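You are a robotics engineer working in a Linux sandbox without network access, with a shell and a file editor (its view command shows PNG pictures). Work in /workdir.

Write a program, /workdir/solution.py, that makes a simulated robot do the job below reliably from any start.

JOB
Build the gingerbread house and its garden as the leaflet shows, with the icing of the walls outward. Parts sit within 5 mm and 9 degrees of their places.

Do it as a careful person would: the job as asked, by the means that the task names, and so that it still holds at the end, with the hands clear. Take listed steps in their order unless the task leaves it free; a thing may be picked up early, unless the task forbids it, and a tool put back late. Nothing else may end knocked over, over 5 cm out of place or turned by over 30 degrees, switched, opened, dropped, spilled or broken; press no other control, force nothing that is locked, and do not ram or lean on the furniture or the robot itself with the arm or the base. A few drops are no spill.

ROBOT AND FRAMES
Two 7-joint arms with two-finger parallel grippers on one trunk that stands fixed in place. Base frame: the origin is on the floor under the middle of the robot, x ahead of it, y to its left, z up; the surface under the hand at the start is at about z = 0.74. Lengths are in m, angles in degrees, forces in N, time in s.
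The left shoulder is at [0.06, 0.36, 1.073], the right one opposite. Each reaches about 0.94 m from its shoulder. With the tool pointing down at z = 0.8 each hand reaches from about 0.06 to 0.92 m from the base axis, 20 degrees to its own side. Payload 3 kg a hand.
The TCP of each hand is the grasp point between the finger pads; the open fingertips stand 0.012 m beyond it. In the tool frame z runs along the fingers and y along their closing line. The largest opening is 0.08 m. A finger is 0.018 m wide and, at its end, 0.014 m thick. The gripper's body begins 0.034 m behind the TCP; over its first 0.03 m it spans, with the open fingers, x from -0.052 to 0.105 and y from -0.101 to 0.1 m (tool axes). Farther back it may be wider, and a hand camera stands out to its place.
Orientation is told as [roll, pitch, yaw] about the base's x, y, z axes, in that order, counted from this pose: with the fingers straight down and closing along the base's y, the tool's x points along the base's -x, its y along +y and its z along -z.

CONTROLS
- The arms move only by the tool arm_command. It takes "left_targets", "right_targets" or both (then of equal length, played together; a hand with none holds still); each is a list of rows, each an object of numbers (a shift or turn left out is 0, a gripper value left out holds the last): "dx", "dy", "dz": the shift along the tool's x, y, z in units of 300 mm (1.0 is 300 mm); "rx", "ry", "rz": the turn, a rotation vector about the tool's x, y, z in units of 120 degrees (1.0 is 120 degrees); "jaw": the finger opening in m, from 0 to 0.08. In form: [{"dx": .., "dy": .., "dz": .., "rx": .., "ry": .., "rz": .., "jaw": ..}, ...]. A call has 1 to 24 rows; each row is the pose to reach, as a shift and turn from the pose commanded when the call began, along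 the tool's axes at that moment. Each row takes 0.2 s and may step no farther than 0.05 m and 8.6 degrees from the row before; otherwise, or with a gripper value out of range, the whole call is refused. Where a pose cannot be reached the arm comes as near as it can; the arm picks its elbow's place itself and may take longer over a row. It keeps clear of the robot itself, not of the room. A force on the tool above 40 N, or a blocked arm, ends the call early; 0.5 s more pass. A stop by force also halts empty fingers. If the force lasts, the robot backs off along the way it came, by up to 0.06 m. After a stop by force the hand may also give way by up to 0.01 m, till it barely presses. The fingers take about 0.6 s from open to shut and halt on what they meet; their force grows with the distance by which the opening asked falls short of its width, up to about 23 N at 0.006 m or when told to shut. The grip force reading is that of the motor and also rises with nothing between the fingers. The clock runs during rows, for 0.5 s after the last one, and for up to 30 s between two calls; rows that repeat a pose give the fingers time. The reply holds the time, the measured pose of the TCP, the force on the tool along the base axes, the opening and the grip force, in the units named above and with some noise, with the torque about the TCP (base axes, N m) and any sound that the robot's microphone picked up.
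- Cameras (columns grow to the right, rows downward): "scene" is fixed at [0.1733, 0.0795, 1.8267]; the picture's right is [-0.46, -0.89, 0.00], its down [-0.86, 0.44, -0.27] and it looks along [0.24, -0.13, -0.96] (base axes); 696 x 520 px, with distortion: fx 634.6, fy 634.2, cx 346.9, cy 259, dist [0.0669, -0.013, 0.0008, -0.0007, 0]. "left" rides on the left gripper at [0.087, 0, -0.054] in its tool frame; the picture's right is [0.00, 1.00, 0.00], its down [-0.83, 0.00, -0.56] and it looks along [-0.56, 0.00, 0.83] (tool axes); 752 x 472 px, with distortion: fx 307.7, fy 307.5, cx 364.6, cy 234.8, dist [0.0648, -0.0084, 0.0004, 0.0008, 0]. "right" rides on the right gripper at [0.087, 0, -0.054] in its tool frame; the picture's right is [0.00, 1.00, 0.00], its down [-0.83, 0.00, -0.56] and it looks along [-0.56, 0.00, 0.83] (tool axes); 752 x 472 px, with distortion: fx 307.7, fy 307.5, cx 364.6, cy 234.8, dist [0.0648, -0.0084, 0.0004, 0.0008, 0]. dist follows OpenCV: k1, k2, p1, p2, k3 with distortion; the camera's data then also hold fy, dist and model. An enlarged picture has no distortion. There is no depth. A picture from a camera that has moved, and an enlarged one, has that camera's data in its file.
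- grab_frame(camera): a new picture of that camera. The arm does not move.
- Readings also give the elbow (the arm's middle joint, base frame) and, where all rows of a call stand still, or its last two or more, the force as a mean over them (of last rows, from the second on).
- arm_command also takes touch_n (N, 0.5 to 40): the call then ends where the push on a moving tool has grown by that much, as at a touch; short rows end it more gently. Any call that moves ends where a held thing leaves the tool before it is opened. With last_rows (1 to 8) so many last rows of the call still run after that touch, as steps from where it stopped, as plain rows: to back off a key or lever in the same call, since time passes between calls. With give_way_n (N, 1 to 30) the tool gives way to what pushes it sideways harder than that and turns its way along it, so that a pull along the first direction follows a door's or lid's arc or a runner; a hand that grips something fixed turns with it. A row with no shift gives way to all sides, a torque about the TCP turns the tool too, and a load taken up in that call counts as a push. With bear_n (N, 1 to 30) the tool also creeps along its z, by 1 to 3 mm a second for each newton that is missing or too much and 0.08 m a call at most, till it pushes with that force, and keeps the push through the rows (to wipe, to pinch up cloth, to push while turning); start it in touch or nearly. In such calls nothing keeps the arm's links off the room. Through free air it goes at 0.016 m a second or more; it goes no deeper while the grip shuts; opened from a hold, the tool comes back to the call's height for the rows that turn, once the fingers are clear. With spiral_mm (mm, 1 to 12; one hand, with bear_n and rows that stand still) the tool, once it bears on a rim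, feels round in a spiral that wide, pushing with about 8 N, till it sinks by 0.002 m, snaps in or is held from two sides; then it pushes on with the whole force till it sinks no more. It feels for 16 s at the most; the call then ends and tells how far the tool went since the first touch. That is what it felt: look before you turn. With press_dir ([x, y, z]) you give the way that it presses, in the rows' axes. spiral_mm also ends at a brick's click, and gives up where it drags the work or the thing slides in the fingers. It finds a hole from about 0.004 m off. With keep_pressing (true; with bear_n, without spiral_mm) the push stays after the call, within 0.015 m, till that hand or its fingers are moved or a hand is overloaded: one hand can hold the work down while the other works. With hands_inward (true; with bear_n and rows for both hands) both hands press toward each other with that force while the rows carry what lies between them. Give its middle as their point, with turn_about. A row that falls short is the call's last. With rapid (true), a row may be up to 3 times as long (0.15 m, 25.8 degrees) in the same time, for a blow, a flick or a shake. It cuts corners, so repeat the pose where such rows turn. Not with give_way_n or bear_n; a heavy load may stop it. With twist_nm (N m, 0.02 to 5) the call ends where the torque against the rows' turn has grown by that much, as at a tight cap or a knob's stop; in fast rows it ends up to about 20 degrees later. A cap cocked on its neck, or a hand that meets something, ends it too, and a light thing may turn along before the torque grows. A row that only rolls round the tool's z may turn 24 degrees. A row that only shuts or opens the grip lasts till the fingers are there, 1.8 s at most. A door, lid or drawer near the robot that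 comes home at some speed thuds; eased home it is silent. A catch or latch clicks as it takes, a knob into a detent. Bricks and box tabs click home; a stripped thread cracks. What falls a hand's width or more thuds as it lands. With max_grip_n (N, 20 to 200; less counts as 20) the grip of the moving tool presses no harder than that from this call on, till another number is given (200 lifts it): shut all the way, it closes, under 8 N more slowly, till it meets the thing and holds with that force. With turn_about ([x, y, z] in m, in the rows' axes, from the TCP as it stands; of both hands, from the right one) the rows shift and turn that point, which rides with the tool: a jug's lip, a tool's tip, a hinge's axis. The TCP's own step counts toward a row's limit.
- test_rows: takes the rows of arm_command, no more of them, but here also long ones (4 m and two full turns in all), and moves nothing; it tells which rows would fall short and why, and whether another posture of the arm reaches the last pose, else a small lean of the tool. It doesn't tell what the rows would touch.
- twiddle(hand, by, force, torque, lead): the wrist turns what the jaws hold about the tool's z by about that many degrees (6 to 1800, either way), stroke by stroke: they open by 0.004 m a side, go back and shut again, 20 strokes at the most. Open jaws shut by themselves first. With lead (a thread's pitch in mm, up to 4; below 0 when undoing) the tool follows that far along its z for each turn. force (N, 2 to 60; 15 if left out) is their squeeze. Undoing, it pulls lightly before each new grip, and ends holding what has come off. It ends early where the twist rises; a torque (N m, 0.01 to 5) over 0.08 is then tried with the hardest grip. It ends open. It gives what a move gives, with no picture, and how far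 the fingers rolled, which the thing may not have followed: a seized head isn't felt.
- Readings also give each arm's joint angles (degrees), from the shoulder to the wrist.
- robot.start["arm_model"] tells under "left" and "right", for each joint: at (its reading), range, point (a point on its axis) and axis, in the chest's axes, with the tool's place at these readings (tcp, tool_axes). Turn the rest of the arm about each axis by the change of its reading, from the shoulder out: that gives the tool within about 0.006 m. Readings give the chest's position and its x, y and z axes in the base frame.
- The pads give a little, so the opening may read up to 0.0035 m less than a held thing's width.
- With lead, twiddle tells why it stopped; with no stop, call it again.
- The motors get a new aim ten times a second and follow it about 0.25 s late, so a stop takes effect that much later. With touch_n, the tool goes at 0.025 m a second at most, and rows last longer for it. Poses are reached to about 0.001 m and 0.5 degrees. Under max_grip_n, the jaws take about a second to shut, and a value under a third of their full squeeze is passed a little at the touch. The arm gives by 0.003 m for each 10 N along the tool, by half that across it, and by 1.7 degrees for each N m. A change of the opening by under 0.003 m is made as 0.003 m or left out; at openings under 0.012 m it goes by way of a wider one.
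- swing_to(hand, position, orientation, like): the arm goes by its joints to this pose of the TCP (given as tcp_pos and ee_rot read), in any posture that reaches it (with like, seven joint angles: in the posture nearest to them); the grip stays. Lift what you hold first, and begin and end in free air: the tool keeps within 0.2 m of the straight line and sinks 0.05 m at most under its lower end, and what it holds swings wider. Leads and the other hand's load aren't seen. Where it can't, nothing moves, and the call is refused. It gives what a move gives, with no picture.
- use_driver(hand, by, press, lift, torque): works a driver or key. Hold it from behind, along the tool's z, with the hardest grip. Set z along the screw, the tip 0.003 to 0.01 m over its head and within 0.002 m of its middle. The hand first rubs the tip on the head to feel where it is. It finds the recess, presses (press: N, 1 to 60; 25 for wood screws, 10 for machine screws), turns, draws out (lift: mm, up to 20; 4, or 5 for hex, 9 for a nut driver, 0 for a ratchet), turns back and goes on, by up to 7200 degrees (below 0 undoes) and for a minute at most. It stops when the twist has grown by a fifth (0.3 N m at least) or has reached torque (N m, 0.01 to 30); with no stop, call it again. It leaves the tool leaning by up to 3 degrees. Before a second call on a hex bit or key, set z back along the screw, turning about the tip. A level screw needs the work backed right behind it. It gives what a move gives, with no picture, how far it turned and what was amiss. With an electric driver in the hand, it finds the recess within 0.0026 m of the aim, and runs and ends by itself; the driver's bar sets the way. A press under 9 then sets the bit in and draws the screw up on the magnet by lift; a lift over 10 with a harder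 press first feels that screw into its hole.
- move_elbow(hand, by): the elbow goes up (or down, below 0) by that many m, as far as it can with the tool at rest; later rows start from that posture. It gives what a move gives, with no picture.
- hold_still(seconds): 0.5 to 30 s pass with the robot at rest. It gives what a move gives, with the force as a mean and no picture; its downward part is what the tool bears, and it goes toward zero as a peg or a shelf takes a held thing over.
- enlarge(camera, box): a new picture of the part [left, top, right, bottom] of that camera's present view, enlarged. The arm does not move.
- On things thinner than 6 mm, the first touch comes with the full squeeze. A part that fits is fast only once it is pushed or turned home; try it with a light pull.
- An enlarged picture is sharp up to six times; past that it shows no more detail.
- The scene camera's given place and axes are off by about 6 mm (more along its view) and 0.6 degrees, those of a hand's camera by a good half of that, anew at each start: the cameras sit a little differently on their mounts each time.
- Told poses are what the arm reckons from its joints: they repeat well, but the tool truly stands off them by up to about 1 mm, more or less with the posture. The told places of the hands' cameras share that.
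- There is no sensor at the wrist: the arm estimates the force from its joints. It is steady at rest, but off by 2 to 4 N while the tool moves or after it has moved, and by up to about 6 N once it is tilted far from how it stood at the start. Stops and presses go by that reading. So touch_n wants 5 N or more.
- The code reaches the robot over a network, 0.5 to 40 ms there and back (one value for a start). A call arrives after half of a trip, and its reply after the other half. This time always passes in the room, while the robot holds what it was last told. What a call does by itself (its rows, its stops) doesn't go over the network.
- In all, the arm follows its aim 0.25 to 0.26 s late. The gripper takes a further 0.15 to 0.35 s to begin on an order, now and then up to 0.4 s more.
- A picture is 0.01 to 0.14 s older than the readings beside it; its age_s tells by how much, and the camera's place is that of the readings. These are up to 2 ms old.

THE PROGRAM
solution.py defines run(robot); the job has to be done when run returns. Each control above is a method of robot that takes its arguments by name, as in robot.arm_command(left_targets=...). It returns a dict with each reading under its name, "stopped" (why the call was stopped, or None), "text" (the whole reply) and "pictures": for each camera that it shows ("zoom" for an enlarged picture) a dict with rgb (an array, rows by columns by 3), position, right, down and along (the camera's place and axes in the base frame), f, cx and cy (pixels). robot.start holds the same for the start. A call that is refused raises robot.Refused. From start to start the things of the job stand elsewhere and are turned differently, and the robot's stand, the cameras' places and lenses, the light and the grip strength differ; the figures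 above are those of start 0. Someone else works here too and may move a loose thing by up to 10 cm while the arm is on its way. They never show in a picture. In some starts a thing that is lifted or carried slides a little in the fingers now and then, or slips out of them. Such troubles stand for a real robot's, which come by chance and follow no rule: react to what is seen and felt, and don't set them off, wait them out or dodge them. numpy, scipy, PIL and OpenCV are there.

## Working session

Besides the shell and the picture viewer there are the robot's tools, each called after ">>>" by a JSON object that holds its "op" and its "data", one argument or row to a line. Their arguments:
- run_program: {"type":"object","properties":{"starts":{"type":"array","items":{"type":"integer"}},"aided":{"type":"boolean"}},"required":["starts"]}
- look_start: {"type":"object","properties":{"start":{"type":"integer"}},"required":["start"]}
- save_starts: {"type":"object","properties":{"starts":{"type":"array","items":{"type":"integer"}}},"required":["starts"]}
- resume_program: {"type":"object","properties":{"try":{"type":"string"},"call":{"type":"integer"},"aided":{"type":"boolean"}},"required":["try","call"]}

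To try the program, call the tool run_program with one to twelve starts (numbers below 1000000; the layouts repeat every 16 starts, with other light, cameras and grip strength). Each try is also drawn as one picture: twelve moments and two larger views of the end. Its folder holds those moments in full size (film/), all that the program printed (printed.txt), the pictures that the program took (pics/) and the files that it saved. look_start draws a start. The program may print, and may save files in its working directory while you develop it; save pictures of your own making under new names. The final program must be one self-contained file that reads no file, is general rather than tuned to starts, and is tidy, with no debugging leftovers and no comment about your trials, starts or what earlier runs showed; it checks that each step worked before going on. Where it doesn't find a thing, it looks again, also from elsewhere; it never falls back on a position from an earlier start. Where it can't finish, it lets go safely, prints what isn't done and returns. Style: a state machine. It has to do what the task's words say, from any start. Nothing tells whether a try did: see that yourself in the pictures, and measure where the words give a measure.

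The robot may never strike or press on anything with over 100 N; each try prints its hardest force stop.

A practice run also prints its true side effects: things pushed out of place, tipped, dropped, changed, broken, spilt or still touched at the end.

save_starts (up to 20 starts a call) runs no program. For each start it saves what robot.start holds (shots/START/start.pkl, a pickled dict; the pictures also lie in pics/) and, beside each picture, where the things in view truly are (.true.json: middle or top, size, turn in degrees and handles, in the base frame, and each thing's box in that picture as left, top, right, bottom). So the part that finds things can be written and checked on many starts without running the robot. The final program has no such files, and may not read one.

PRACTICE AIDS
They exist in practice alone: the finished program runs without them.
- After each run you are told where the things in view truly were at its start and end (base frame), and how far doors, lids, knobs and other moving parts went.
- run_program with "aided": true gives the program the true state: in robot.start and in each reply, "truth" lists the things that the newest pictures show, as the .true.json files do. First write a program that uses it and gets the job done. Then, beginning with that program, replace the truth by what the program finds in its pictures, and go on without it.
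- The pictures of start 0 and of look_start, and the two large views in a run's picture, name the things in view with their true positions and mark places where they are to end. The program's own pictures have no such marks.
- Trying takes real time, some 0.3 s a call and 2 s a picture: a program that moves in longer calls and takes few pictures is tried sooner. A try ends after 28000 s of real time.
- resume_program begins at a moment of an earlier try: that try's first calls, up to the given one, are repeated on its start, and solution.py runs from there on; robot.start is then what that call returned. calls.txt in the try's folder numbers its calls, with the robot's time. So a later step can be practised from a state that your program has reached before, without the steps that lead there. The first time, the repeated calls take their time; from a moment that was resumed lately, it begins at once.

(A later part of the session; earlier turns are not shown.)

```bash
cd /workdir; cat dev/src/30_vision.py dev/src/35_search.py
```

```text
# --------------------------------------------------------------------------------------- vision

def likeness(rgb, white=200.0):
    """How much each pixel looks like each of the seven colours, from 0 to 1."""
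    hue, sat, val = np.moveaxis(cv2.cvtColor(rgb / np.float32(255), cv2.COLOR_RGB2HSV), -1, 0)
    hue = (hue + 60) % 360 - 60
    lit = ramp(val, 0.04, 0.1)
    pale = rgb.min(-1) / white
    past_red = ramp(hue - np.minimum(5 + 14 * val, 12), -2.5, 2.5)
    past_ginger = ramp(hue - 15 * sat - 12 * val, 7.5, 13)
    past_wood = ramp(hue + 30 * sat, 56, 62) * ramp(hue, 33, 38)
    past_yellow = ramp(hue, 65, 85)
    return np.stack([past_red * (1 - past_ginger) * ramp(sat, 0.3, 0.5) * lit,
                     past_ginger * (1 - past_wood) * ramp(sat, 0.2, 0.32) * ramp(val, 0.08, 0.2),
                     (1 - past_red) * ramp(hue, -25, -15) * ramp(sat, 0.22, 0.42) * ramp(val, 0.08, 0.18),
                     past_yellow * ramp(hue, 185, 165) * ramp(sat, 0.15, 0.3) * lit,
                     past_wood * (1 - past_yellow) * ramp(sat, 0.25, 0.4) * ramp(val, 0.15, 0.25),
                     ramp(pale, 0.42, 0.68) * ramp(sat, 0.33, 0.2),
                     ramp(pale, 0.62, 0.36)], -1).astype(np.float32)


def channels(colour):
    """The seven flags of a colour, or of each of several."""
    return (np.asarray(colour)[..., None] >> np.arange(7) & 1).astype(np.float32)


def cast(origin, rays, bodies):
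    """For each ray: how far it gets, which of the bodies it meets (-1 for none) and the colour there."""
    reach, which, colour = np.full(len(rays), np.inf), np.full(len(rays), -1), np.zeros(len(rays), int)
    for index, body in enumerate(bodies):
        near = np.flatnonzero(norm(np.cross(rays, body.centre - origin)) < body.shape.radius)
        if not near.size:
            continue
        start, ways = moved(inverse(body.pose), origin), rays[near] @ body.pose[:3, :3]
        for planes, paint in zip(body.shape.planes, body.shape.colours):
            enter, leave = crossing(planes, start, ways)
            hit = (enter < leave) & (enter > 10) & (enter < reach[near])
            reach[near[hit]], which[near[hit]], colour[near[hit]] = enter[hit], index, paint
    return reach, which, colour


def crossing(planes, starts, ways):
    """Where lines enter and leave a convex piece."""
    slope = ways @ planes[:, :3].T + 1e-9
    reach = -(starts @ planes[:, :3].T + planes[:, 3]) / slope
    return np.where(slope < 0, reach, -np.inf).max(-1), np.where(slope > 0, reach, np.inf).min(-1)


Edges = namedtuple("Edges", "point seen normal pixel expected")


class Camera:
    """A camera at a pose, with the lens told in one of its pictures and the hands that may stand in its view."""

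    def __init__(self, picture, pose, hands):
        self.pose, self.hands = pose, hands
        self.focus = np.array([picture["f"], picture.get("fy", picture["f"])])
        self.middle = np.array([picture["cx"], picture["cy"]]) - 0.5
        self.lens = np.array(picture.get("dist", np.zeros(5)))[:4]
        self.size = np.array(picture["rgb"].shape[1::-1])

    @property
    def origin(self):
        return self.pose[:3, 3]

    def project(self, points):
        """The pixels of points, and whether they lie in the picture."""
        local = moved(inverse(self.pose), points).astype(np.float32)
        depth = np.maximum(local[..., 2], 1)
        x, y = np.clip(local[..., 0] / depth, -1.6, 1.6), np.clip(local[..., 1] / depth, -1.6, 1.6)
        k1, k2, p1, p2 = self.lens.astype(np.float32)
        rr = x * x + y * y
        swell = 1 + rr * (k1 + k2 * rr)
        u = (x * swell + 2 * p1 * x * y + p2 * (rr + 2 * x * x)) * self.focus[0] + self.middle[0]
        v = (y * swell + 2 * p2 * x * y + p1 * (rr + 2 * y * y)) * self.focus[1] + self.middle[1]
        inside = (u > 0) & (v > 0) & (u < self.size[0] - 1) & (v < self.size[1] - 1) & (local[..., 2] > 10)
        return np.stack([u, v], -1).astype(np.float32), inside

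    def sees(self, points, scene, margin=2.0):
        """Whether each point lies in the picture with nothing before it."""
        reach = cast(self.origin, unit(points - self.origin), scene + self.hands)[0]
        return self.project(points)[1] & (reach > norm(points - self.origin) - margin)

    def outline(self, body, scene):
        """The samples of the body's rim that stand out against what lies behind them."""
        rim, turn = body.shape.rim, body.pose[:3, :3]
        facing = np.einsum("sfk,sk->sf", rim.faces, moved(inverse(body.pose), self.origin) - rim.point) > 0
        index = np.flatnonzero(facing[:, 0] != facing[:, 1])
        points, tangents = moved(body.pose, rim.point[index]), rim.tangent[index] @ turn.T
        normals = unit(np.cross(tangents, points - self.origin))
        normals *= np.sign((normals * (rim.outward[index] @ turn.T)).sum(1))[:, None]
        depth = norm(points - self.origin)
        aside = np.maximum(0.8, 1.5 * depth / self.focus[0])[:, None] * normals
        reach, which, behind = (values.reshape(2, -1) for values in cast(
            self.origin, unit(np.vstack([points - aside, points + aside]) - self.origin), [body] + scene + self.hands))
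        colour = rim.colour[index] & ~behind[1]
        good = ((which[0] == 0) & (reach[1] > depth - 4) & (colour > 0) & self.project(points)[1]
                & (np.abs((tangents * unit(points - self.origin)).sum(1)) < 0.94))
        return index[good], points[good], tangents[good], normals[good], colour[good]


class View(Camera):
    """A camera with its picture."""

    def __init__(self, picture, pose, hands, gain):
        super().__init__(picture, pose, hands)
        self.rgb = cv2.GaussianBlur(picture["rgb"].astype(np.float32), (0, 0), 0.6) * np.float32(gain)
        self.maps = {}

    def sample(self, image, points):
        """The image at a two-dimensional array of points, and whether each lies in it."""
        pixels, inside = self.project(points)
        return cv2.remap(image, pixels, None, cv2.INTER_LINEAR), inside

    def tint(self, points):
        """The colour cast at points that should be white."""
        rgb, inside = self.sample(self.rgb, points[None])
        white = np.median(rgb[inside], 0)
        return white / white.mean()

    def cover(self, bodies, colour=-1):
        """The pixels that the bodies, or their pieces of one colour, take up."""
        mask = np.zeros(self.rgb.shape[:2], np.uint8)
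        for body in bodies:
            for corners in itertools.compress(body.shape.pieces, body.shape.colours & colour):
                pixels, inside = self.project(moved(body.pose, np.linspace(corners, corners.mean(0), 3).reshape(-1, 3)))
                if inside.any():
                    cv2.fillConvexPoly(mask, cv2.convexHull(np.int32(pixels + 0.5)), 1)
        return cv2.dilate(mask, np.ones((5, 5))) > 0

    def map(self, colour):
        """A picture of 1 where the colour is, -1 where it is not and 0 where the robot hides the view."""
        if colour not in self.maps:
            ours = np.minimum(likeness(self.rgb) @ channels(colour), 1)
            self.maps[colour] = np.float32((2 * ours - 1) * ~self.cover(self.hands))
        return self.maps[colour]

    def edges(self, body, scene, reach):
        """Looks across the body's outline, as far as reach, for the steps where its colour ends."""
        index, points, tangents, normals, colour = self.outline(body, scene)
        if len(index) < 4:
            return None
        pixel = np.median(norm(points - self.origin)) / self.focus[0]
        step = max(0.7 * pixel, reach / 12)
        across = np.arange(-int(reach / step) - 6, int(reach / step) + 7) * step
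        rgb, inside = self.sample(self.rgb, points[:, None] + across[:, None] * normals[:, None])
        white = np.maximum(rgb.min(-1).max(-1), 110)[:, None]
        ours = np.minimum((likeness(rgb, white) * channels(colour)[:, None]).sum(-1), 1)
        ours = ndimage.grey_closing(ours, size=(1, int(3 / step) | 1))
        drop = ndimage.correlate1d(ours, np.array([1, 1, 1, 0, -1, -1, -1]) / 3)[:, 5:-5]
        rows = np.arange(len(index))[:, None]
        best = np.argmax(drop * (1 - 0.35 * (across[5:-5] / (reach + step)) ** 2), 1)[:, None]
        window = rgb[rows, best + np.arange(11)]
        change = unit(window[:, 1:4].mean(1) - window[:, 7:10].mean(1))
        slope = np.einsum("stk,sk->st", window[:, :-2] - window[:, 2:], change)
        peak = 2 + np.argmax(slope[:, 2:7], 1)[:, None]
        before, at, after = slope[rows, peak + (-1, 0, 1)].T
        fine = np.clip(0.5 * (before - after) / np.minimum(before - 2 * at + after, -1e-3), -1, 1)
        shift = across[(best + peak + 1)[:, 0]] + fine * step
        found = (drop[rows, best][:, 0] > 0.3) & inside[rows, best + 5][:, 0]
        seen = (points + shift[:, None] * normals)[found]
        expected = np.where(colour == body.shape.rim.colour[index], 1, 0.5).sum()
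        return Edges(body.shape.rim.point[index[found]], seen, unit(np.cross(tangents[found], seen - self.origin)),
                     pixel, expected)

    def fill(self, body, scene):
        """The share of the body's visible area that has its colour, and the share of the body that is visible."""
        points = moved(body.pose, body.shape.core)
        _, which, colour = cast(self.origin, unit(points - self.origin), [body] + scene + self.hands)
        rgb, inside = self.sample(self.rgb, points[None])
        shown = inside[0] & (which == 0)
        ours = np.minimum((likeness(rgb, 170.0)[0] * channels(colour)).sum(-1), 1)
        return ours[shown].sum() / max(shown.sum(), 1), shown.mean()


Fit = namedtuple("Fit", "pose quality last covariance")
FREE = (10, 10, 10, 20, 20, 20)
SLIDING = (10, 10, 0.5, 0.05, 0.05, 5)


def fit(body, views, scene, spread=FREE, reaches=(5, 3, 2, 1.5), axes=None):
    """Moves the body's outline onto the edges in the views.

    spread is how far it may shift along and turn about the given axes (else its own).  The result's quality,
    from 0 to 1, tells how well all views agree with it, and last the same for the last view alone.
    """
    axes = shifted(body.pose, body.centre - body.pose[:3, 3]) if axes is None else axes
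    start, count = inverse(axes) @ body.pose, len(views)
    prior = np.r_[spread, np.repeat([0.7] * (count - 1) + [0.15], 3)] ** -2.0
    state, information = np.zeros(6 + 3 * count), np.diag(prior)

    def as_seen(k):
        return Body(body.shape, axes @ shifted(twist(state[:6]), state[6 + 3 * k:9 + 3 * k]) @ start)

    def misses(k, edges):
        points = moved(as_seen(k).pose, edges.point)
        return points, ((points - edges.seen) * edges.normal).sum(1)

    found = {}
    for reach in reaches:
        found = {k: edges for k, view in enumerate(views) if (edges := view.edges(as_seen(k), scene, reach))}
        for tolerance in np.array([0.6, 0.35, 0.2, 0.2]) * reach:
            information, pull = np.diag(prior), -prior * state
            for k, edges in found.items():
                points, miss = misses(k, edges)
                normals = edges.normal @ axes[:3, :3]
                slopes = np.zeros((len(miss), len(state)))
                slopes[:, :3] = slopes[:, 6 + 3 * k:9 + 3 * k] = normals
                slopes[:, 3:6] = np.radians(np.cross(moved(inverse(axes), points) - state[:3], normals))
                weight = 1 / (1 + (miss / max(tolerance, 0.6 * edges.pixel)) ** 2) ** 1.5
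                weight *= min(1, 60 / edges.expected) / (0.15 + 0.4 * edges.pixel) ** 2
                information += slopes.T * weight @ slopes
                pull -= slopes.T * weight @ miss
            state += np.linalg.solve(information, pull)
    scores = np.zeros((count, 2))
    for k, edges in found.items():
        support = ramp(np.abs(misses(k, edges)[1]) / (0.3 + 0.7 * edges.pixel), 2, 1).sum() / edges.expected
        fill, shown = views[k].fill(as_seen(k), scene)
        scores[k] = min(support, 1) * ramp(fill, 0.1, 0.75), shown
    quality = scores[:, 0] @ scores[:, 1] / max(scores[:, 1].sum(), 0.25)
    return Fit(axes @ twist(state[:6]) @ start, quality, scores[-1, 0], np.linalg.inv(information)[:6, :6])


def plan_view(views, colour, xs, ys, z):
    """What the views show of a colour on a level, as an array over (y, x) from -1 to 1; 0 where none sees it."""
    points = np.stack(np.broadcast_arrays(xs[None, :], ys[:, None], z), -1)
    values = np.array([view.sample(view.map(colour), points)[0] for view in views])
    return np.float32(values.sum(0) / np.maximum((values != 0).sum(0), 1))


def match_template(views, colour, z, template, area, step, yaws, count=1):
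    """The best places and turns, as (score, pose), of a template on a level: a function of x and y to weights."""
    xs, ys = np.arange(*area[0], step), np.arange(*area[1], step)
    top = plan_view(views, colour, xs, ys, z)
    x, y = np.meshgrid(*[np.arange(-int(230 / step), int(230 / step) + 1) * step] * 2)
    best, turn = np.full(top.shape, -1, np.float32), np.zeros(top.shape)
    for yaw in yaws:
        cos, sin = np.cos(np.radians(yaw)), np.sin(np.radians(yaw))
        weights = np.float32(template(cos * x + sin * y, cos * y - sin * x))
        score = cv2.filter2D(top, -1, weights / np.abs(weights).sum(), borderType=cv2.BORDER_CONSTANT)
        turn[score > best] = yaw
        best = np.maximum(best, score)
    peaks = []
    for _ in range(count):
        row, column = np.unravel_index(np.argmax(best), best.shape)
        peaks.append((best[row, column], frame((xs[column], ys[row], z), rz=turn[row, column])))
        best[np.hypot(xs - xs[column], ys[:, None] - ys[row]) < 200] = -1
    return peaks


def slab_template(shape):
    """Weights for the top of a slab: for its face, against a band round it and against its holes."""
    def weights(x, y):
        beyond = np.maximum(np.abs(x) - shape.corners[:, 0].max(), np.abs(y) - shape.corners[:, 1].max())
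        result = np.select([beyond < -20, beyond < 0, beyond < 16], [0.25, 1.0, -1.0])
        for hole in shape.holes:
            (x0, y0, _), (x1, y1, _) = hole.min(0), hole.max(0)
            result[(x > x0) & (x < x1) & (y > y0) & (y < y1)] = -4
        return result
    return weights


def leaflet_template(x, y):
    """Weights for the foot of a leaflet that leans toward +y."""
    return np.select([(np.abs(x) < 205) & (y > 0) & (y < 30), (np.abs(x) < 228) & (y > -22) & (y < 8)], [1.0, -1.0])


def calibrate(shots, base):
    """The errors of the cameras' mounts, the offsets of the arms and the pose of the base.

    Each shot is (arm number, pose of the camera as told, fit of the base in its picture).
    """
    jitter = np.diag([0.35, 0.35, 0.35, 0.06, 0.06, 0.06]) ** 2
    whiten = [np.linalg.cholesky(np.linalg.inv(2 * found.covariance + jitter)).T for _, _, found in shots]
    spread = np.array([4, 4, 5, 0.6, 0.6, 0.6] * 2 + [1.0] * 6 + [50, 50, 1.0, 20])

    def unpack(x):
        return twist(x[:12].reshape(2, 6)), x[12:18].reshape(2, 3), base @ frame(x[18:21], rz=x[21])

    def errors(x):
        mounts, shifts, pose = unpack(x)
        misses = [weight @ offset(found.pose, told @ inverse(shifted(told @ mounts[arm], shifts[arm])) @ pose)
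                  for (arm, told, found), weight in zip(shots, whiten)]
        return np.concatenate(misses + [x / spread])

    return unpack(least_squares(errors, np.zeros(22), loss="soft_l1", f_scale=2.0).x)


def ground(points, slabs, table):
    """The height of the table, or of the slab on it, under each point."""
    height = np.full(points.shape[:-1], table)
    for body in slabs:
        local = moved(inverse(body.pose), points)
        height[(np.abs(local[..., :2]) < body.shape.pieces[0][:, :2].max(0)).all(-1)] = body.pose[2, 3]
    return height


class Search:
    """Looks for a loose thing in views of a scene, by where its colours agree in all of the views."""

    TURNS = twist(np.c_[np.zeros((2500, 3)), Rotation.random(2500, 0).as_rotvec(degrees=True)])

    def __init__(self, shape, views, scene, floor):
        self.shape, self.views, self.scene, self.floor = shape, views, scene, floor
        self.random = np.random.default_rng(0)
        self.mark = shape.colours[0]
        self.marked = shape.core[shape.core_colour == self.mark]
        self.maps = {colour: [self.unexplained(view, colour) for view in views] for colour in set(shape.colours)}

    def unexplained(self, view, colour):
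        """The view's map of a colour with stripes and icing closed, and with 0 where known things have that colour."""
        colour = RED if colour == STRIPED else colour
        image = view.map(colour)
        if self.mark == STRIPED or colour == GINGER:
            width = int(view.focus[0] / (45 if colour == GINGER else 30)) | 1
            image = cv2.morphologyEx(image, cv2.MORPH_CLOSE, cv2.getStructuringElement(cv2.MORPH_ELLIPSE, (width, width)))
        return image * ~view.cover(self.scene, colour)

    def seeds(self, area, count):
        """Points in the area, a pair of corners, where something of the thing's colour seems to be."""
        step, size = 4.0, norm(self.marked - self.marked.mean(0)).max()
        xs, ys, zs = (np.arange(low, high, step) for low, high in zip(*area))
        points = np.stack(np.meshgrid(zs, ys, xs, indexing="ij")[::-1], -1)
        votes = sum(np.maximum(view.sample(image, points.reshape(-1, len(xs), 3))[0], -0.5)
                    for view, image in zip(self.views, self.maps[self.mark])).reshape(points.shape[:3])
        votes = ndimage.gaussian_filter(np.maximum(votes - 0.8, 0) * (points[..., 2] > self.floor(points[0])),
                                        min(size / 3, 9) / step)
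        seeds = []
        while len(seeds) < count and votes.max() > 0.03:
            seeds.append(points.reshape(-1, 3)[np.argmax(votes)])
            votes[norm(points - seeds[-1]) < min(1.3 * size, 30)] = 0
        return seeds

    def agreement(self, poses, weights):
        """For each pose: how well the thing would lie within its colours in the views, and above the ground."""
        total = 0.0
        for colour, images in self.maps.items():
            points = moved(poses, self.shape.core[self.shape.core_colour == colour])
            values = sum(weight * view.sample(image, points)[0]
                         for view, image, weight in zip(self.views, images, weights) if weight) / weights.sum()
            total += (values - 2 * ramp(self.floor(points) - points[..., 2], 0, 8)).mean(1) / len(self.maps)
        return total

    def guesses(self, seed):
        """Some different poses near the seed that agree well with the views, each after its score."""
        weights = np.array([view.sees(seed + box((-5, 5), (-5, 5), (3,)), self.scene, 8).mean() for view in self.views])
        if np.count_nonzero(weights) < 2:
            return []
        anchor = frame(-self.marked.mean(0))
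        poses, starts, guesses = frame(seed) @ self.TURNS, [], []
        for pose in poses[np.argsort(-self.agreement(poses @ anchor, weights))[:200]]:
            if len(starts) < 4 and all(difference(self.shape, pose, other)[1] > 35 for other in starts):
                starts.append(pose)
        for pose in starts:
            spread = np.r_[np.ptp(self.marked, axis=0) / 7 + 1.5, 10, 10, 10]
            for _ in range(8):
                steps = self.random.normal(size=(120, 6)) * spread
                scores = self.agreement(pose @ twist(steps) @ anchor, weights)
                best = np.argsort(-scores)[:15]
                pose, spread = pose @ twist(steps[best].mean(0)), 0.4 * spread + 0.6 * steps[best].std(0)
            guesses.append((scores[best].mean(), pose @ anchor))
        return guesses

    def fits(self, area, count=6):
        """The fits of the shape in the area, the best first."""
        guesses = sorted((guess for seed in self.seeds(area, count) for guess in self.guesses(seed)), key=lambda g: -g[0])
        fits = [(score, fit(Body(self.shape, pose), self.views, self.scene, reaches=(6, 4, 2.5, 1.5)))
                for score, pose in guesses[:2 * count] if score > max(0.1, guesses[0][0] - 0.45)]
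        return [found for _, found in sorted(fits, key=lambda pair: -pair[1].quality - 0.5 * pair[0])]
```

```bash
cd /workdir; cat dev/src/40_parts.py dev/src/50_arm.py
```

```text
# ---------------------------------------------------------------------------------------- parts

Hold = namedtuple("Hold", "tool width cost")
Kind = namedtuple("Kind", "name shape holds spins depth drops rests")
Step = namedtuple("Step", "kind goal entry_turn", defaults=(0,))


def holds(shape, width, places, tilts=(0,), plane=np.eye(4), contact=None):
    """Poses of the tool in the part's frame, closing along the y of the plane.

    Places are (x, z, cost) in that plane.  With a line of contact, a hold costs more the less of it the pads cover.
    """
    found = []
    for (x, z, cost), tilt, side in itertools.product(places, tilts, (np.eye(4), HALF_TURN)):
        tool = plane @ frame((x, 0, z), ry=tilt) @ DOWN @ side
        covered = 12.0
        if contact is not None:
            line = moved(inverse(tool) @ plane, np.linspace(*contact, 21))
            covered = ((np.abs(line[:, 0]) < 8.5) & (np.abs(line[:, 2] - 2.5) < 9)).mean() * norm(line[0] - line[-1])
        skin = moved(inverse(tool), shape.skin)
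        room = min((skin @ planes[:, :3].T + planes[:, 3]).max(1).min() for planes in PALM.planes)
        if covered > 3.5 and room > 5:
            found.append(Hold(tool, width, cost + 2.5 * ramp(covered, 10, 3)))
    return found


def gumdrop_kind(name, shape):
    places = [(x, z, 0.3 * (x != 0)) for x in (-7, 0, 7) for z in (10, 15, 18, 21)]
    grips = [hold for tilt in (0, 20, 35, 42, 48, 55, 70, 90) for hold in holds(
        shape, 17.5, [place for place in places if (place[0] == 0 or place[0] > 0 and tilt > 30)], (tilt,),
        contact=((0, 0, 1), (0, 0, 16)))]
    return Kind(name, shape, grips, shape.spins, 8, ((1.5, 0), (3.5, 0.3), (5.5, 1.5)),
                (frame(), frame((0, 0, 9), ry=91.8), frame((0, 0, 20), ry=180)))


ONE_WAY = np.eye(4)[None]
SLOT_DROPS = ((1.5, 0), (5, 0.3), (8, 0.8))
LYING_PLATE = (frame((0, 0, 4), rx=90), frame((0, 0, 4), rx=-90))


def plate_kind(name, shape, heights, tilts=(0,), spins=ONE_WAY, depth=13, drops=SLOT_DROPS):
    places = [(0, z, 0.4 * rank) for rank, z in enumerate(heights)]
    return Kind(name, shape, holds(shape, 8, places, tilts), spins, depth, drops, LYING_PLATE)


FRONT_GABLE = plate_kind("front gable", GABLE, (70, 76), (0, 15, -15))
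BACK_GABLE = FRONT_GABLE._replace(name="back gable")
SIDE_WALL = plate_kind("side wall", WALL, (44, 48, 52))
TREE_FOOT = plate_kind("lower tree half", LOWER_TREE, (38, 42, 48), (0, 15, -15), LOWER_TREE.spins)
TREE_TOP = plate_kind("upper tree half", UPPER_TREE, (62, 65, 68, 71, 74), (0, 15, -15), UPPER_TREE.spins, 33,
                      ((5, 0), (9, 0.2), (13, 0.4), (17, 0.8), (21, 1.5)))
FENCE_PANEL = plate_kind("fence", FENCE, (18, 22, 26, 29, 32), (0, 15, -15, 30, -30, 45, -45))
ROOF_PANEL = Kind("roof panel", ROOF, holds(ROOF, 20, [(0, 22, 0)]) + holds(ROOF, 20, [(0, 22, 1)], plane=frame(rz=90)),
                  ROOF.spins, 0, ((1.0, 0),), (frame(),))
SUGAR_STICK = Kind("sugar stick", STICK,
                   holds(STICK, 14, [(x, z, cost + abs(z) / 20) for x, cost in ((6, 0), (7.5, 1)) for z in (0, -20, 20)], (90,)),
                   STICK.spins, 0, ((2.5, 0), (3.5, 0.5), (4.5, 1.5)), (frame((0, 0, 7), ry=90),))
CANDY_CANE = Kind("candy cane", CANE, holds(CANE, 9.8, [(4, 48, 0), (6, 53, 0.3), (8, 58, 0.8)], (0, 15, -15, 30, -30)),
                  ONE_WAY, 14, SLOT_DROPS, (frame((0, 0, 4.9), rx=90), frame((0, 0, 4.9), rx=-90)))
LOLLY = Kind("lollipop", LOLLIPOP,
             holds(LOLLIPOP, 10, [(0, 3, 0), (4, 4, 0.3), (-4, 4, 0.3)], (0, 20, -20, 35, -35, 50, -50, 65, -65, 80, -80))
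             + [hold for sign in (1, -1) for hold in holds(
                 LOLLIPOP, 30, [(sign * x, z, 0) for x, z in ((0, 0), (8, 0), (10.5, 0), (10.5, 3), (12, 0), (12, 3))],
                 [sign * tilt for tilt in (35, 45, 52, 60, 90)], frame(rz=90), ((-5, 0, 0), (5, 0, 0)))],
             LOLLIPOP.spins, 14, SLOT_DROPS, (frame((0, 0, 5), rx=90), frame((0, 0, 15), ry=77.7)))
RED_DROP = gumdrop_kind("red gumdrop", RED_GUMDROP)
GREEN_DROP = gumdrop_kind("green gumdrop", GREEN_GUMDROP)

# The steps of the leaflet, in the base's frame: x to the right as seen from the garden, y to the back.
# The icing of a plate is on its -y face.  A side wall comes down askew, since it only just fits between the gables.
STEPS = [Step(FRONT_GABLE, frame((0, -16, 0))), Step(BACK_GABLE, frame((0, 76, 0), rz=180)),
         Step(SIDE_WALL, frame((42, 30, 0), rz=90), 28), Step(SIDE_WALL, frame((-42, 30, 0), rz=-90), 28),
         Step(ROOF_PANEL, frame((-28.2, 30, 75.7), ry=-35)), Step(ROOF_PANEL, frame((28.2, 30, 75.7), ry=35)),
         Step(SUGAR_STICK, frame((0, 30, 104.5), rx=90)),
         Step(TREE_FOOT, frame((108, 44, 0))), Step(TREE_FOOT, frame((-108, 44, 0))),
         Step(TREE_TOP, frame((108, 44, 0), rz=90)), Step(TREE_TOP, frame((-108, 44, 0), rz=90)),
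         Step(LOLLY, frame((-116, -38, 46))),
         Step(CANDY_CANE, frame((-62, -52, 0), rz=180)), Step(CANDY_CANE, frame((62, -52, 0))),
         Step(RED_DROP, frame((-21, -52, -8))), Step(GREEN_DROP, frame((21, -52, -8))),
         Step(GREEN_DROP, frame((-21, -90, -8))), Step(RED_DROP, frame((21, -90, -8))),
         Step(FENCE_PANEL, frame((98, -90, 0))), Step(FENCE_PANEL, frame((-98, -90, 0)))]

# Where the kit keeps its parts, in the frames of the rack and of the board.  Parts with no place lie loose.
RACK_PARTS = [(FRONT_GABLE, frame((42, 55, 0))), (BACK_GABLE, frame((-42, 110, 0))),
              (TREE_TOP, frame((70, 110, -14))), (TREE_TOP, frame((-70, 55, -14)))]
RACK_PARTS += [(kind, frame((x, y, 0))) for kind, y in ((SIDE_WALL, 0), (TREE_FOOT, -55), (FENCE_PANEL, -110))
               for x in (53, -53)]
BOARD_PARTS = [(CANDY_CANE, frame((-80, -65.5, 0), ry=3)), (CANDY_CANE, frame((56, -65.5, 0), ry=3)),
               (ROOF_PANEL, None), (ROOF_PANEL, None), (SUGAR_STICK, None), (LOLLY, frame((0, -65.5, 46))),
               (RED_DROP, None), (RED_DROP, None), (GREEN_DROP, None), (GREEN_DROP, None)]


class Part(Body):
    """A part of the kit: where it is believed to be, the slab that it stands in and the step that it has done."""

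    def __init__(self, kind, slab, pose):
        super().__init__(kind.shape, pose)
        self.kind, self.slab, self.step = kind, slab, None

    @property
    def marks(self):
        return moved(self.pose, self.shape.core)


def refine(kind, pose, views, scene, floor):
    """The best fit of a loose part near a pose; where the part could rest flat on the ground, that is preferred."""
    shape = kind.shape
    best = fit(Body(shape, pose), views, scene)
    centre, tried = moved(best.pose, shape.centre), []
    reach = 181 if shape.radius < 20 else 25
    options = [frame(rz=yaw) @ rest for rest in kind.rests for yaw in range(0, 360, 5)]
    scores = [(best.quality - 0.04, best)]
    for rest in sorted(options, key=lambda option: difference(shape, option, best.pose)[1]):
        if difference(shape, rest, best.pose)[1] < reach and all(difference(shape, rest, old)[1] > 40 for old in tried):
            tried.append(rest)
            middle = moved(rest, shape.centre)
            rest = shifted(rest, np.r_[centre[:2] - middle[:2], floor(centre[None])[0]])
            if abs(rest[2, 3] - tried[-1][2, 3] + middle[2] - centre[2]) < 7:
                found = fit(Body(shape, rest), views, scene, (5, 5, 0.6, 0.3, 0.3, 25), (4, 3, 2, 1.5),
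                            frame(moved(rest, shape.centre)))
                scores.append((found.quality - 0.03 * (rest[2, 2] < -0.9), found))
    return max(scores, key=lambda pair: pair[0])[1]


# ----------------------------------------------------------------------------------------- arms

class Setback(Exception):
    """A step did not go as planned."""


class Chain:
    """The joints of an arm: where they put the tool, and which of their angles put it at a pose."""

    EASE = np.array([0, 10, 0, 110, 0, 65, -45.0])
    GIVE = np.array([100, 80, 80, 80, 110, 90, 170.0])
    SEEDS = np.array([(q3 / -2, 15, q3, 110, q5, 65, q7) for q3, q5 in ((0, 0), (50, -70), (-50, 70), (30, 70), (-30, -70))
                      for q7 in (-160, -45, 70)])

    def __init__(self, model, chest):
        self.zero = np.array(model["at"])
        self.low, self.high = np.array(model["range"]).T
        self.axes = unit(np.array(model["axis"])) @ chest[:3, :3].T
        self.points = moved(chest, 1000 * np.array(model["point"]))
        self.tool = chest @ told_pose(model["tcp"], model["tool_axes"])
        self.crosses = np.cross(np.eye(3), self.axes[:, None])

    def forward(self, joints):
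        """The tool's poses, and the points and axes of the joints, for rows of joint angles."""
        turns = np.radians(joints - self.zero)[..., None, None]
        turns = np.eye(3) + np.sin(turns) * self.crosses + (1 - np.cos(turns)) * (self.crosses @ self.crosses)
        pose, points, axes = np.tile(np.eye(4), (len(joints), 1, 1)), [], []
        for k in range(7):
            points.append(pose[:, :3, :3] @ self.points[k] + pose[:, :3, 3])
            axes.append(pose[:, :3, :3] @ self.axes[k])
            pose[:, :3, :3] = pose[:, :3, :3] @ turns[:, k]
            pose[:, :3, 3] = points[k] - pose[:, :3, :3] @ self.points[k]
        return pose @ self.tool, np.stack(points, 1), np.stack(axes, 1)

    def strain(self, joints):
        """How awkward each posture is."""
        room = np.minimum(joints - self.low, self.high - joints)
        return (((joints - self.EASE) / self.GIVE) ** 2 + 3 * ramp(room, 28, 0) ** 2).sum(-1)

    def solve(self, goal, joints, relax):
        """Steers rows of joint angles to the pose, easing their strain if told to; also tells which got there."""
        for left in range(30 if relax else 10, -1, -1):
            pose, points, axes = self.forward(joints)
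            slopes = np.concatenate([np.cross(axes, pose[:, None, :3, 3] - points) / 300, axes], 2)
            miss = np.c_[(goal[:3, 3] - pose[:, :3, 3]) / 300,
                         Rotation.from_matrix(goal[:3, :3] @ pose[:, :3, :3].transpose(0, 2, 1)).as_rotvec()]
            square = slopes.transpose(0, 2, 1) @ slopes
            drift = np.zeros_like(joints)
            if relax and left > 4:
                nudge = np.eye(7) * 0.5
                drift = np.clip(6 * (self.strain(joints[:, None] - nudge) - self.strain(joints[:, None] + nudge)), -0.2, 0.2)
            step = np.linalg.solve(square + 0.002 * np.eye(6), miss[..., None] - slopes.transpose(0, 2, 1) @ drift[..., None])
            step = np.degrees((slopes @ step)[..., 0] + drift)
            joints = np.clip(joints + step / np.maximum(np.abs(step).max(1, keepdims=True) / 25, 1), self.low + 3, self.high - 3)
        return joints, (norm(miss) < 0.004) & (np.linalg.eigvalsh(square)[:, 0] > 0.07 ** 2)

    def follow(self, joints, goal):
        """The posture that an arm would come to on a straight way to the goal, or None."""
        joints, reached = self.solve(goal, joints[None], False)
        return joints[0] if reached[0] else None

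    def spheres(self, joints):
        """Balls that hold the arm from the elbow to the flange, as centres for each posture, and radii."""
        pose, points, _ = self.forward(joints)
        elbow, wrist = points[:, 3], points[:, 4]
        centres = [elbow + share * (wrist - elbow) for share in (0, 0.25, 0.5, 0.75, 1)]
        centres = np.concatenate([np.stack(centres, 1), moved(pose, [(0, 0, -215), (0, 0, -150)])], 1)
        return centres, np.array([95, 95, 80, 75, 72, 62, 60.0])


def told_pose(position, axes):
    pose = frame(1000 * np.array(position))
    pose[:3, :3] = Rotation.from_matrix(np.array(axes).T).as_matrix()
    return pose


def hand_bodies(tool, opening):
    return [Body(PALM, tool)] + [Body(FINGER, tool @ side @ frame((0, opening / 2, 0))) for side in (np.eye(4), HALF_TURN)]


class Rig:
    """The robot, its latest readings and its two arms."""

    def __init__(self, robot):
        self.robot, self.readings = robot, robot.start
        self.arms = [Arm(self, "left"), Arm(self, "right")]

    def call(self, control, **arguments):
        try:
            reply = getattr(self.robot, control)(**arguments)
        except self.robot.Refused as refusal:
            raise Setback(f"{control} was refused: {refusal}") from refusal
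        if "left_tcp_pos" in reply:
            self.readings = reply
        return reply

    def hands(self):
        return [body for arm in self.arms for body in hand_bodies(arm.tool, arm.opening)]


class Arm:
    """One arm with its gripper and its camera."""

    def __init__(self, rig, name):
        self.rig, self.name, self.side = rig, name, 1 if name == "left" else -1
        start = rig.readings
        self.chain = Chain(start["arm_model"][name], told_pose(start["chest position"], start["chest axes"]))
        self.picture = start["pictures"][name]
        self.shift, self.gain = np.zeros(3), np.ones(3)
        self.mount = inverse(self.tool) @ told_pose(self.picture["position"],
                                                    [self.picture[axis] for axis in ("right", "down", "along")])

    def reading(self, name):
        return np.array(self.rig.readings[f"{self.name}_{name}"], float)

    @property
    def tool(self):
        return frame(1000 * self.reading("tcp_pos") + self.shift, *self.reading("ee_rot")) @ DOWN

    @property
    def joints(self):
        return self.reading("joint angles")

    @property
    def opening(self):
        return 1000 * float(self.reading("grip_width"))

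    @property
    def other(self):
        return self.rig.arms[self.side > 0]

    def command(self, rows, **options):
        return self.rig.call("arm_command", **{f"{self.name}_targets": rows}, **options)["stopped"]

    def grip(self, opening):
        self.command([{"jaw": float(np.clip(opening, 0, 80)) / 1000}] * 3)

    def rows(self, goal, pace, lead=None):
        """The rows of a straight move to the goal; with a lead, the first row goes to that pose."""
        first, last = np.zeros(6) if lead is None else offset(self.tool, lead), offset(self.tool, goal)
        count = int(np.ceil(max(norm((last - first)[:3]) / pace, norm((last - first)[3:]) / 6, 1)))
        steps = np.linspace(first, last, count + 1)[lead is None:] / (300, 300, 300, 120, 120, 120)
        return [dict(zip(("dx", "dy", "dz", "rx", "ry", "rz"), step.tolist())) for step in steps]

    def glide(self, goal, pace=20.0, touch=None, lead=None):
        """Moves straight to the goal, by pace in each row.  Returns whether it got there without a stop."""
        for _ in range(8):
            rows = self.rows(goal, pace, lead)
            if self.command(rows[:24], **({"touch_n": touch} if touch else {})):
                return False
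            if len(rows) <= 24:
                break
            lead = None
        miss = offset(self.tool, goal)
        return norm(miss[:3]) < 5 and norm(miss[3:]) < 3

    def move(self, goal, pace=20.0, touch=None):
        """Like glide, where the way should be free."""
        if not self.glide(goal, pace, touch):
            raise Setback(f"the {self.name} hand was held up")

    def swing(self, goal, joints):
        turn = Rotation.from_matrix((goal @ DOWN)[:3, :3]).as_euler("xyz", degrees=True)
        reply = self.rig.call("swing_to", hand=self.name, position=((goal[:3, 3] - self.shift) / 1000).tolist(),
                              orientation=turn.tolist(), like=joints.tolist())
        if reply["stopped"]:
            raise Setback(f"the {self.name} arm was stopped: {reply['stopped']}")

    def camera(self, tool):
        """The camera as it would stand with the tool at a pose."""
        return Camera(self.picture, tool @ self.mount,
                      hand_bodies(tool, self.opening) + hand_bodies(self.other.tool, self.other.opening))

    def look(self, point=None, radius=None):
        """Takes a picture; with a point, an enlarged one that shows the given radius round it."""
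        self.rig.call("hold_still", seconds=0.5)
        camera, picture = self.camera(self.tool), None
        if point is not None:
            half = max(radius * camera.focus[0] / norm(point - camera.origin), camera.size[1] / 8)
            half = half * camera.size / camera.size[1]
            if half[1] < camera.size[1] / 2.6:
                middle = np.clip(camera.project(point)[0], half, camera.size - half)
                window = np.r_[middle - half, middle + half].astype(int).tolist()
                picture = self.rig.call("enlarge", camera=self.name, box=window)["pictures"]["zoom"]
        picture = picture or self.rig.call("grab_frame", camera=self.name)["pictures"][self.name]
        return View(picture, camera.pose, camera.hands, self.gain)
```

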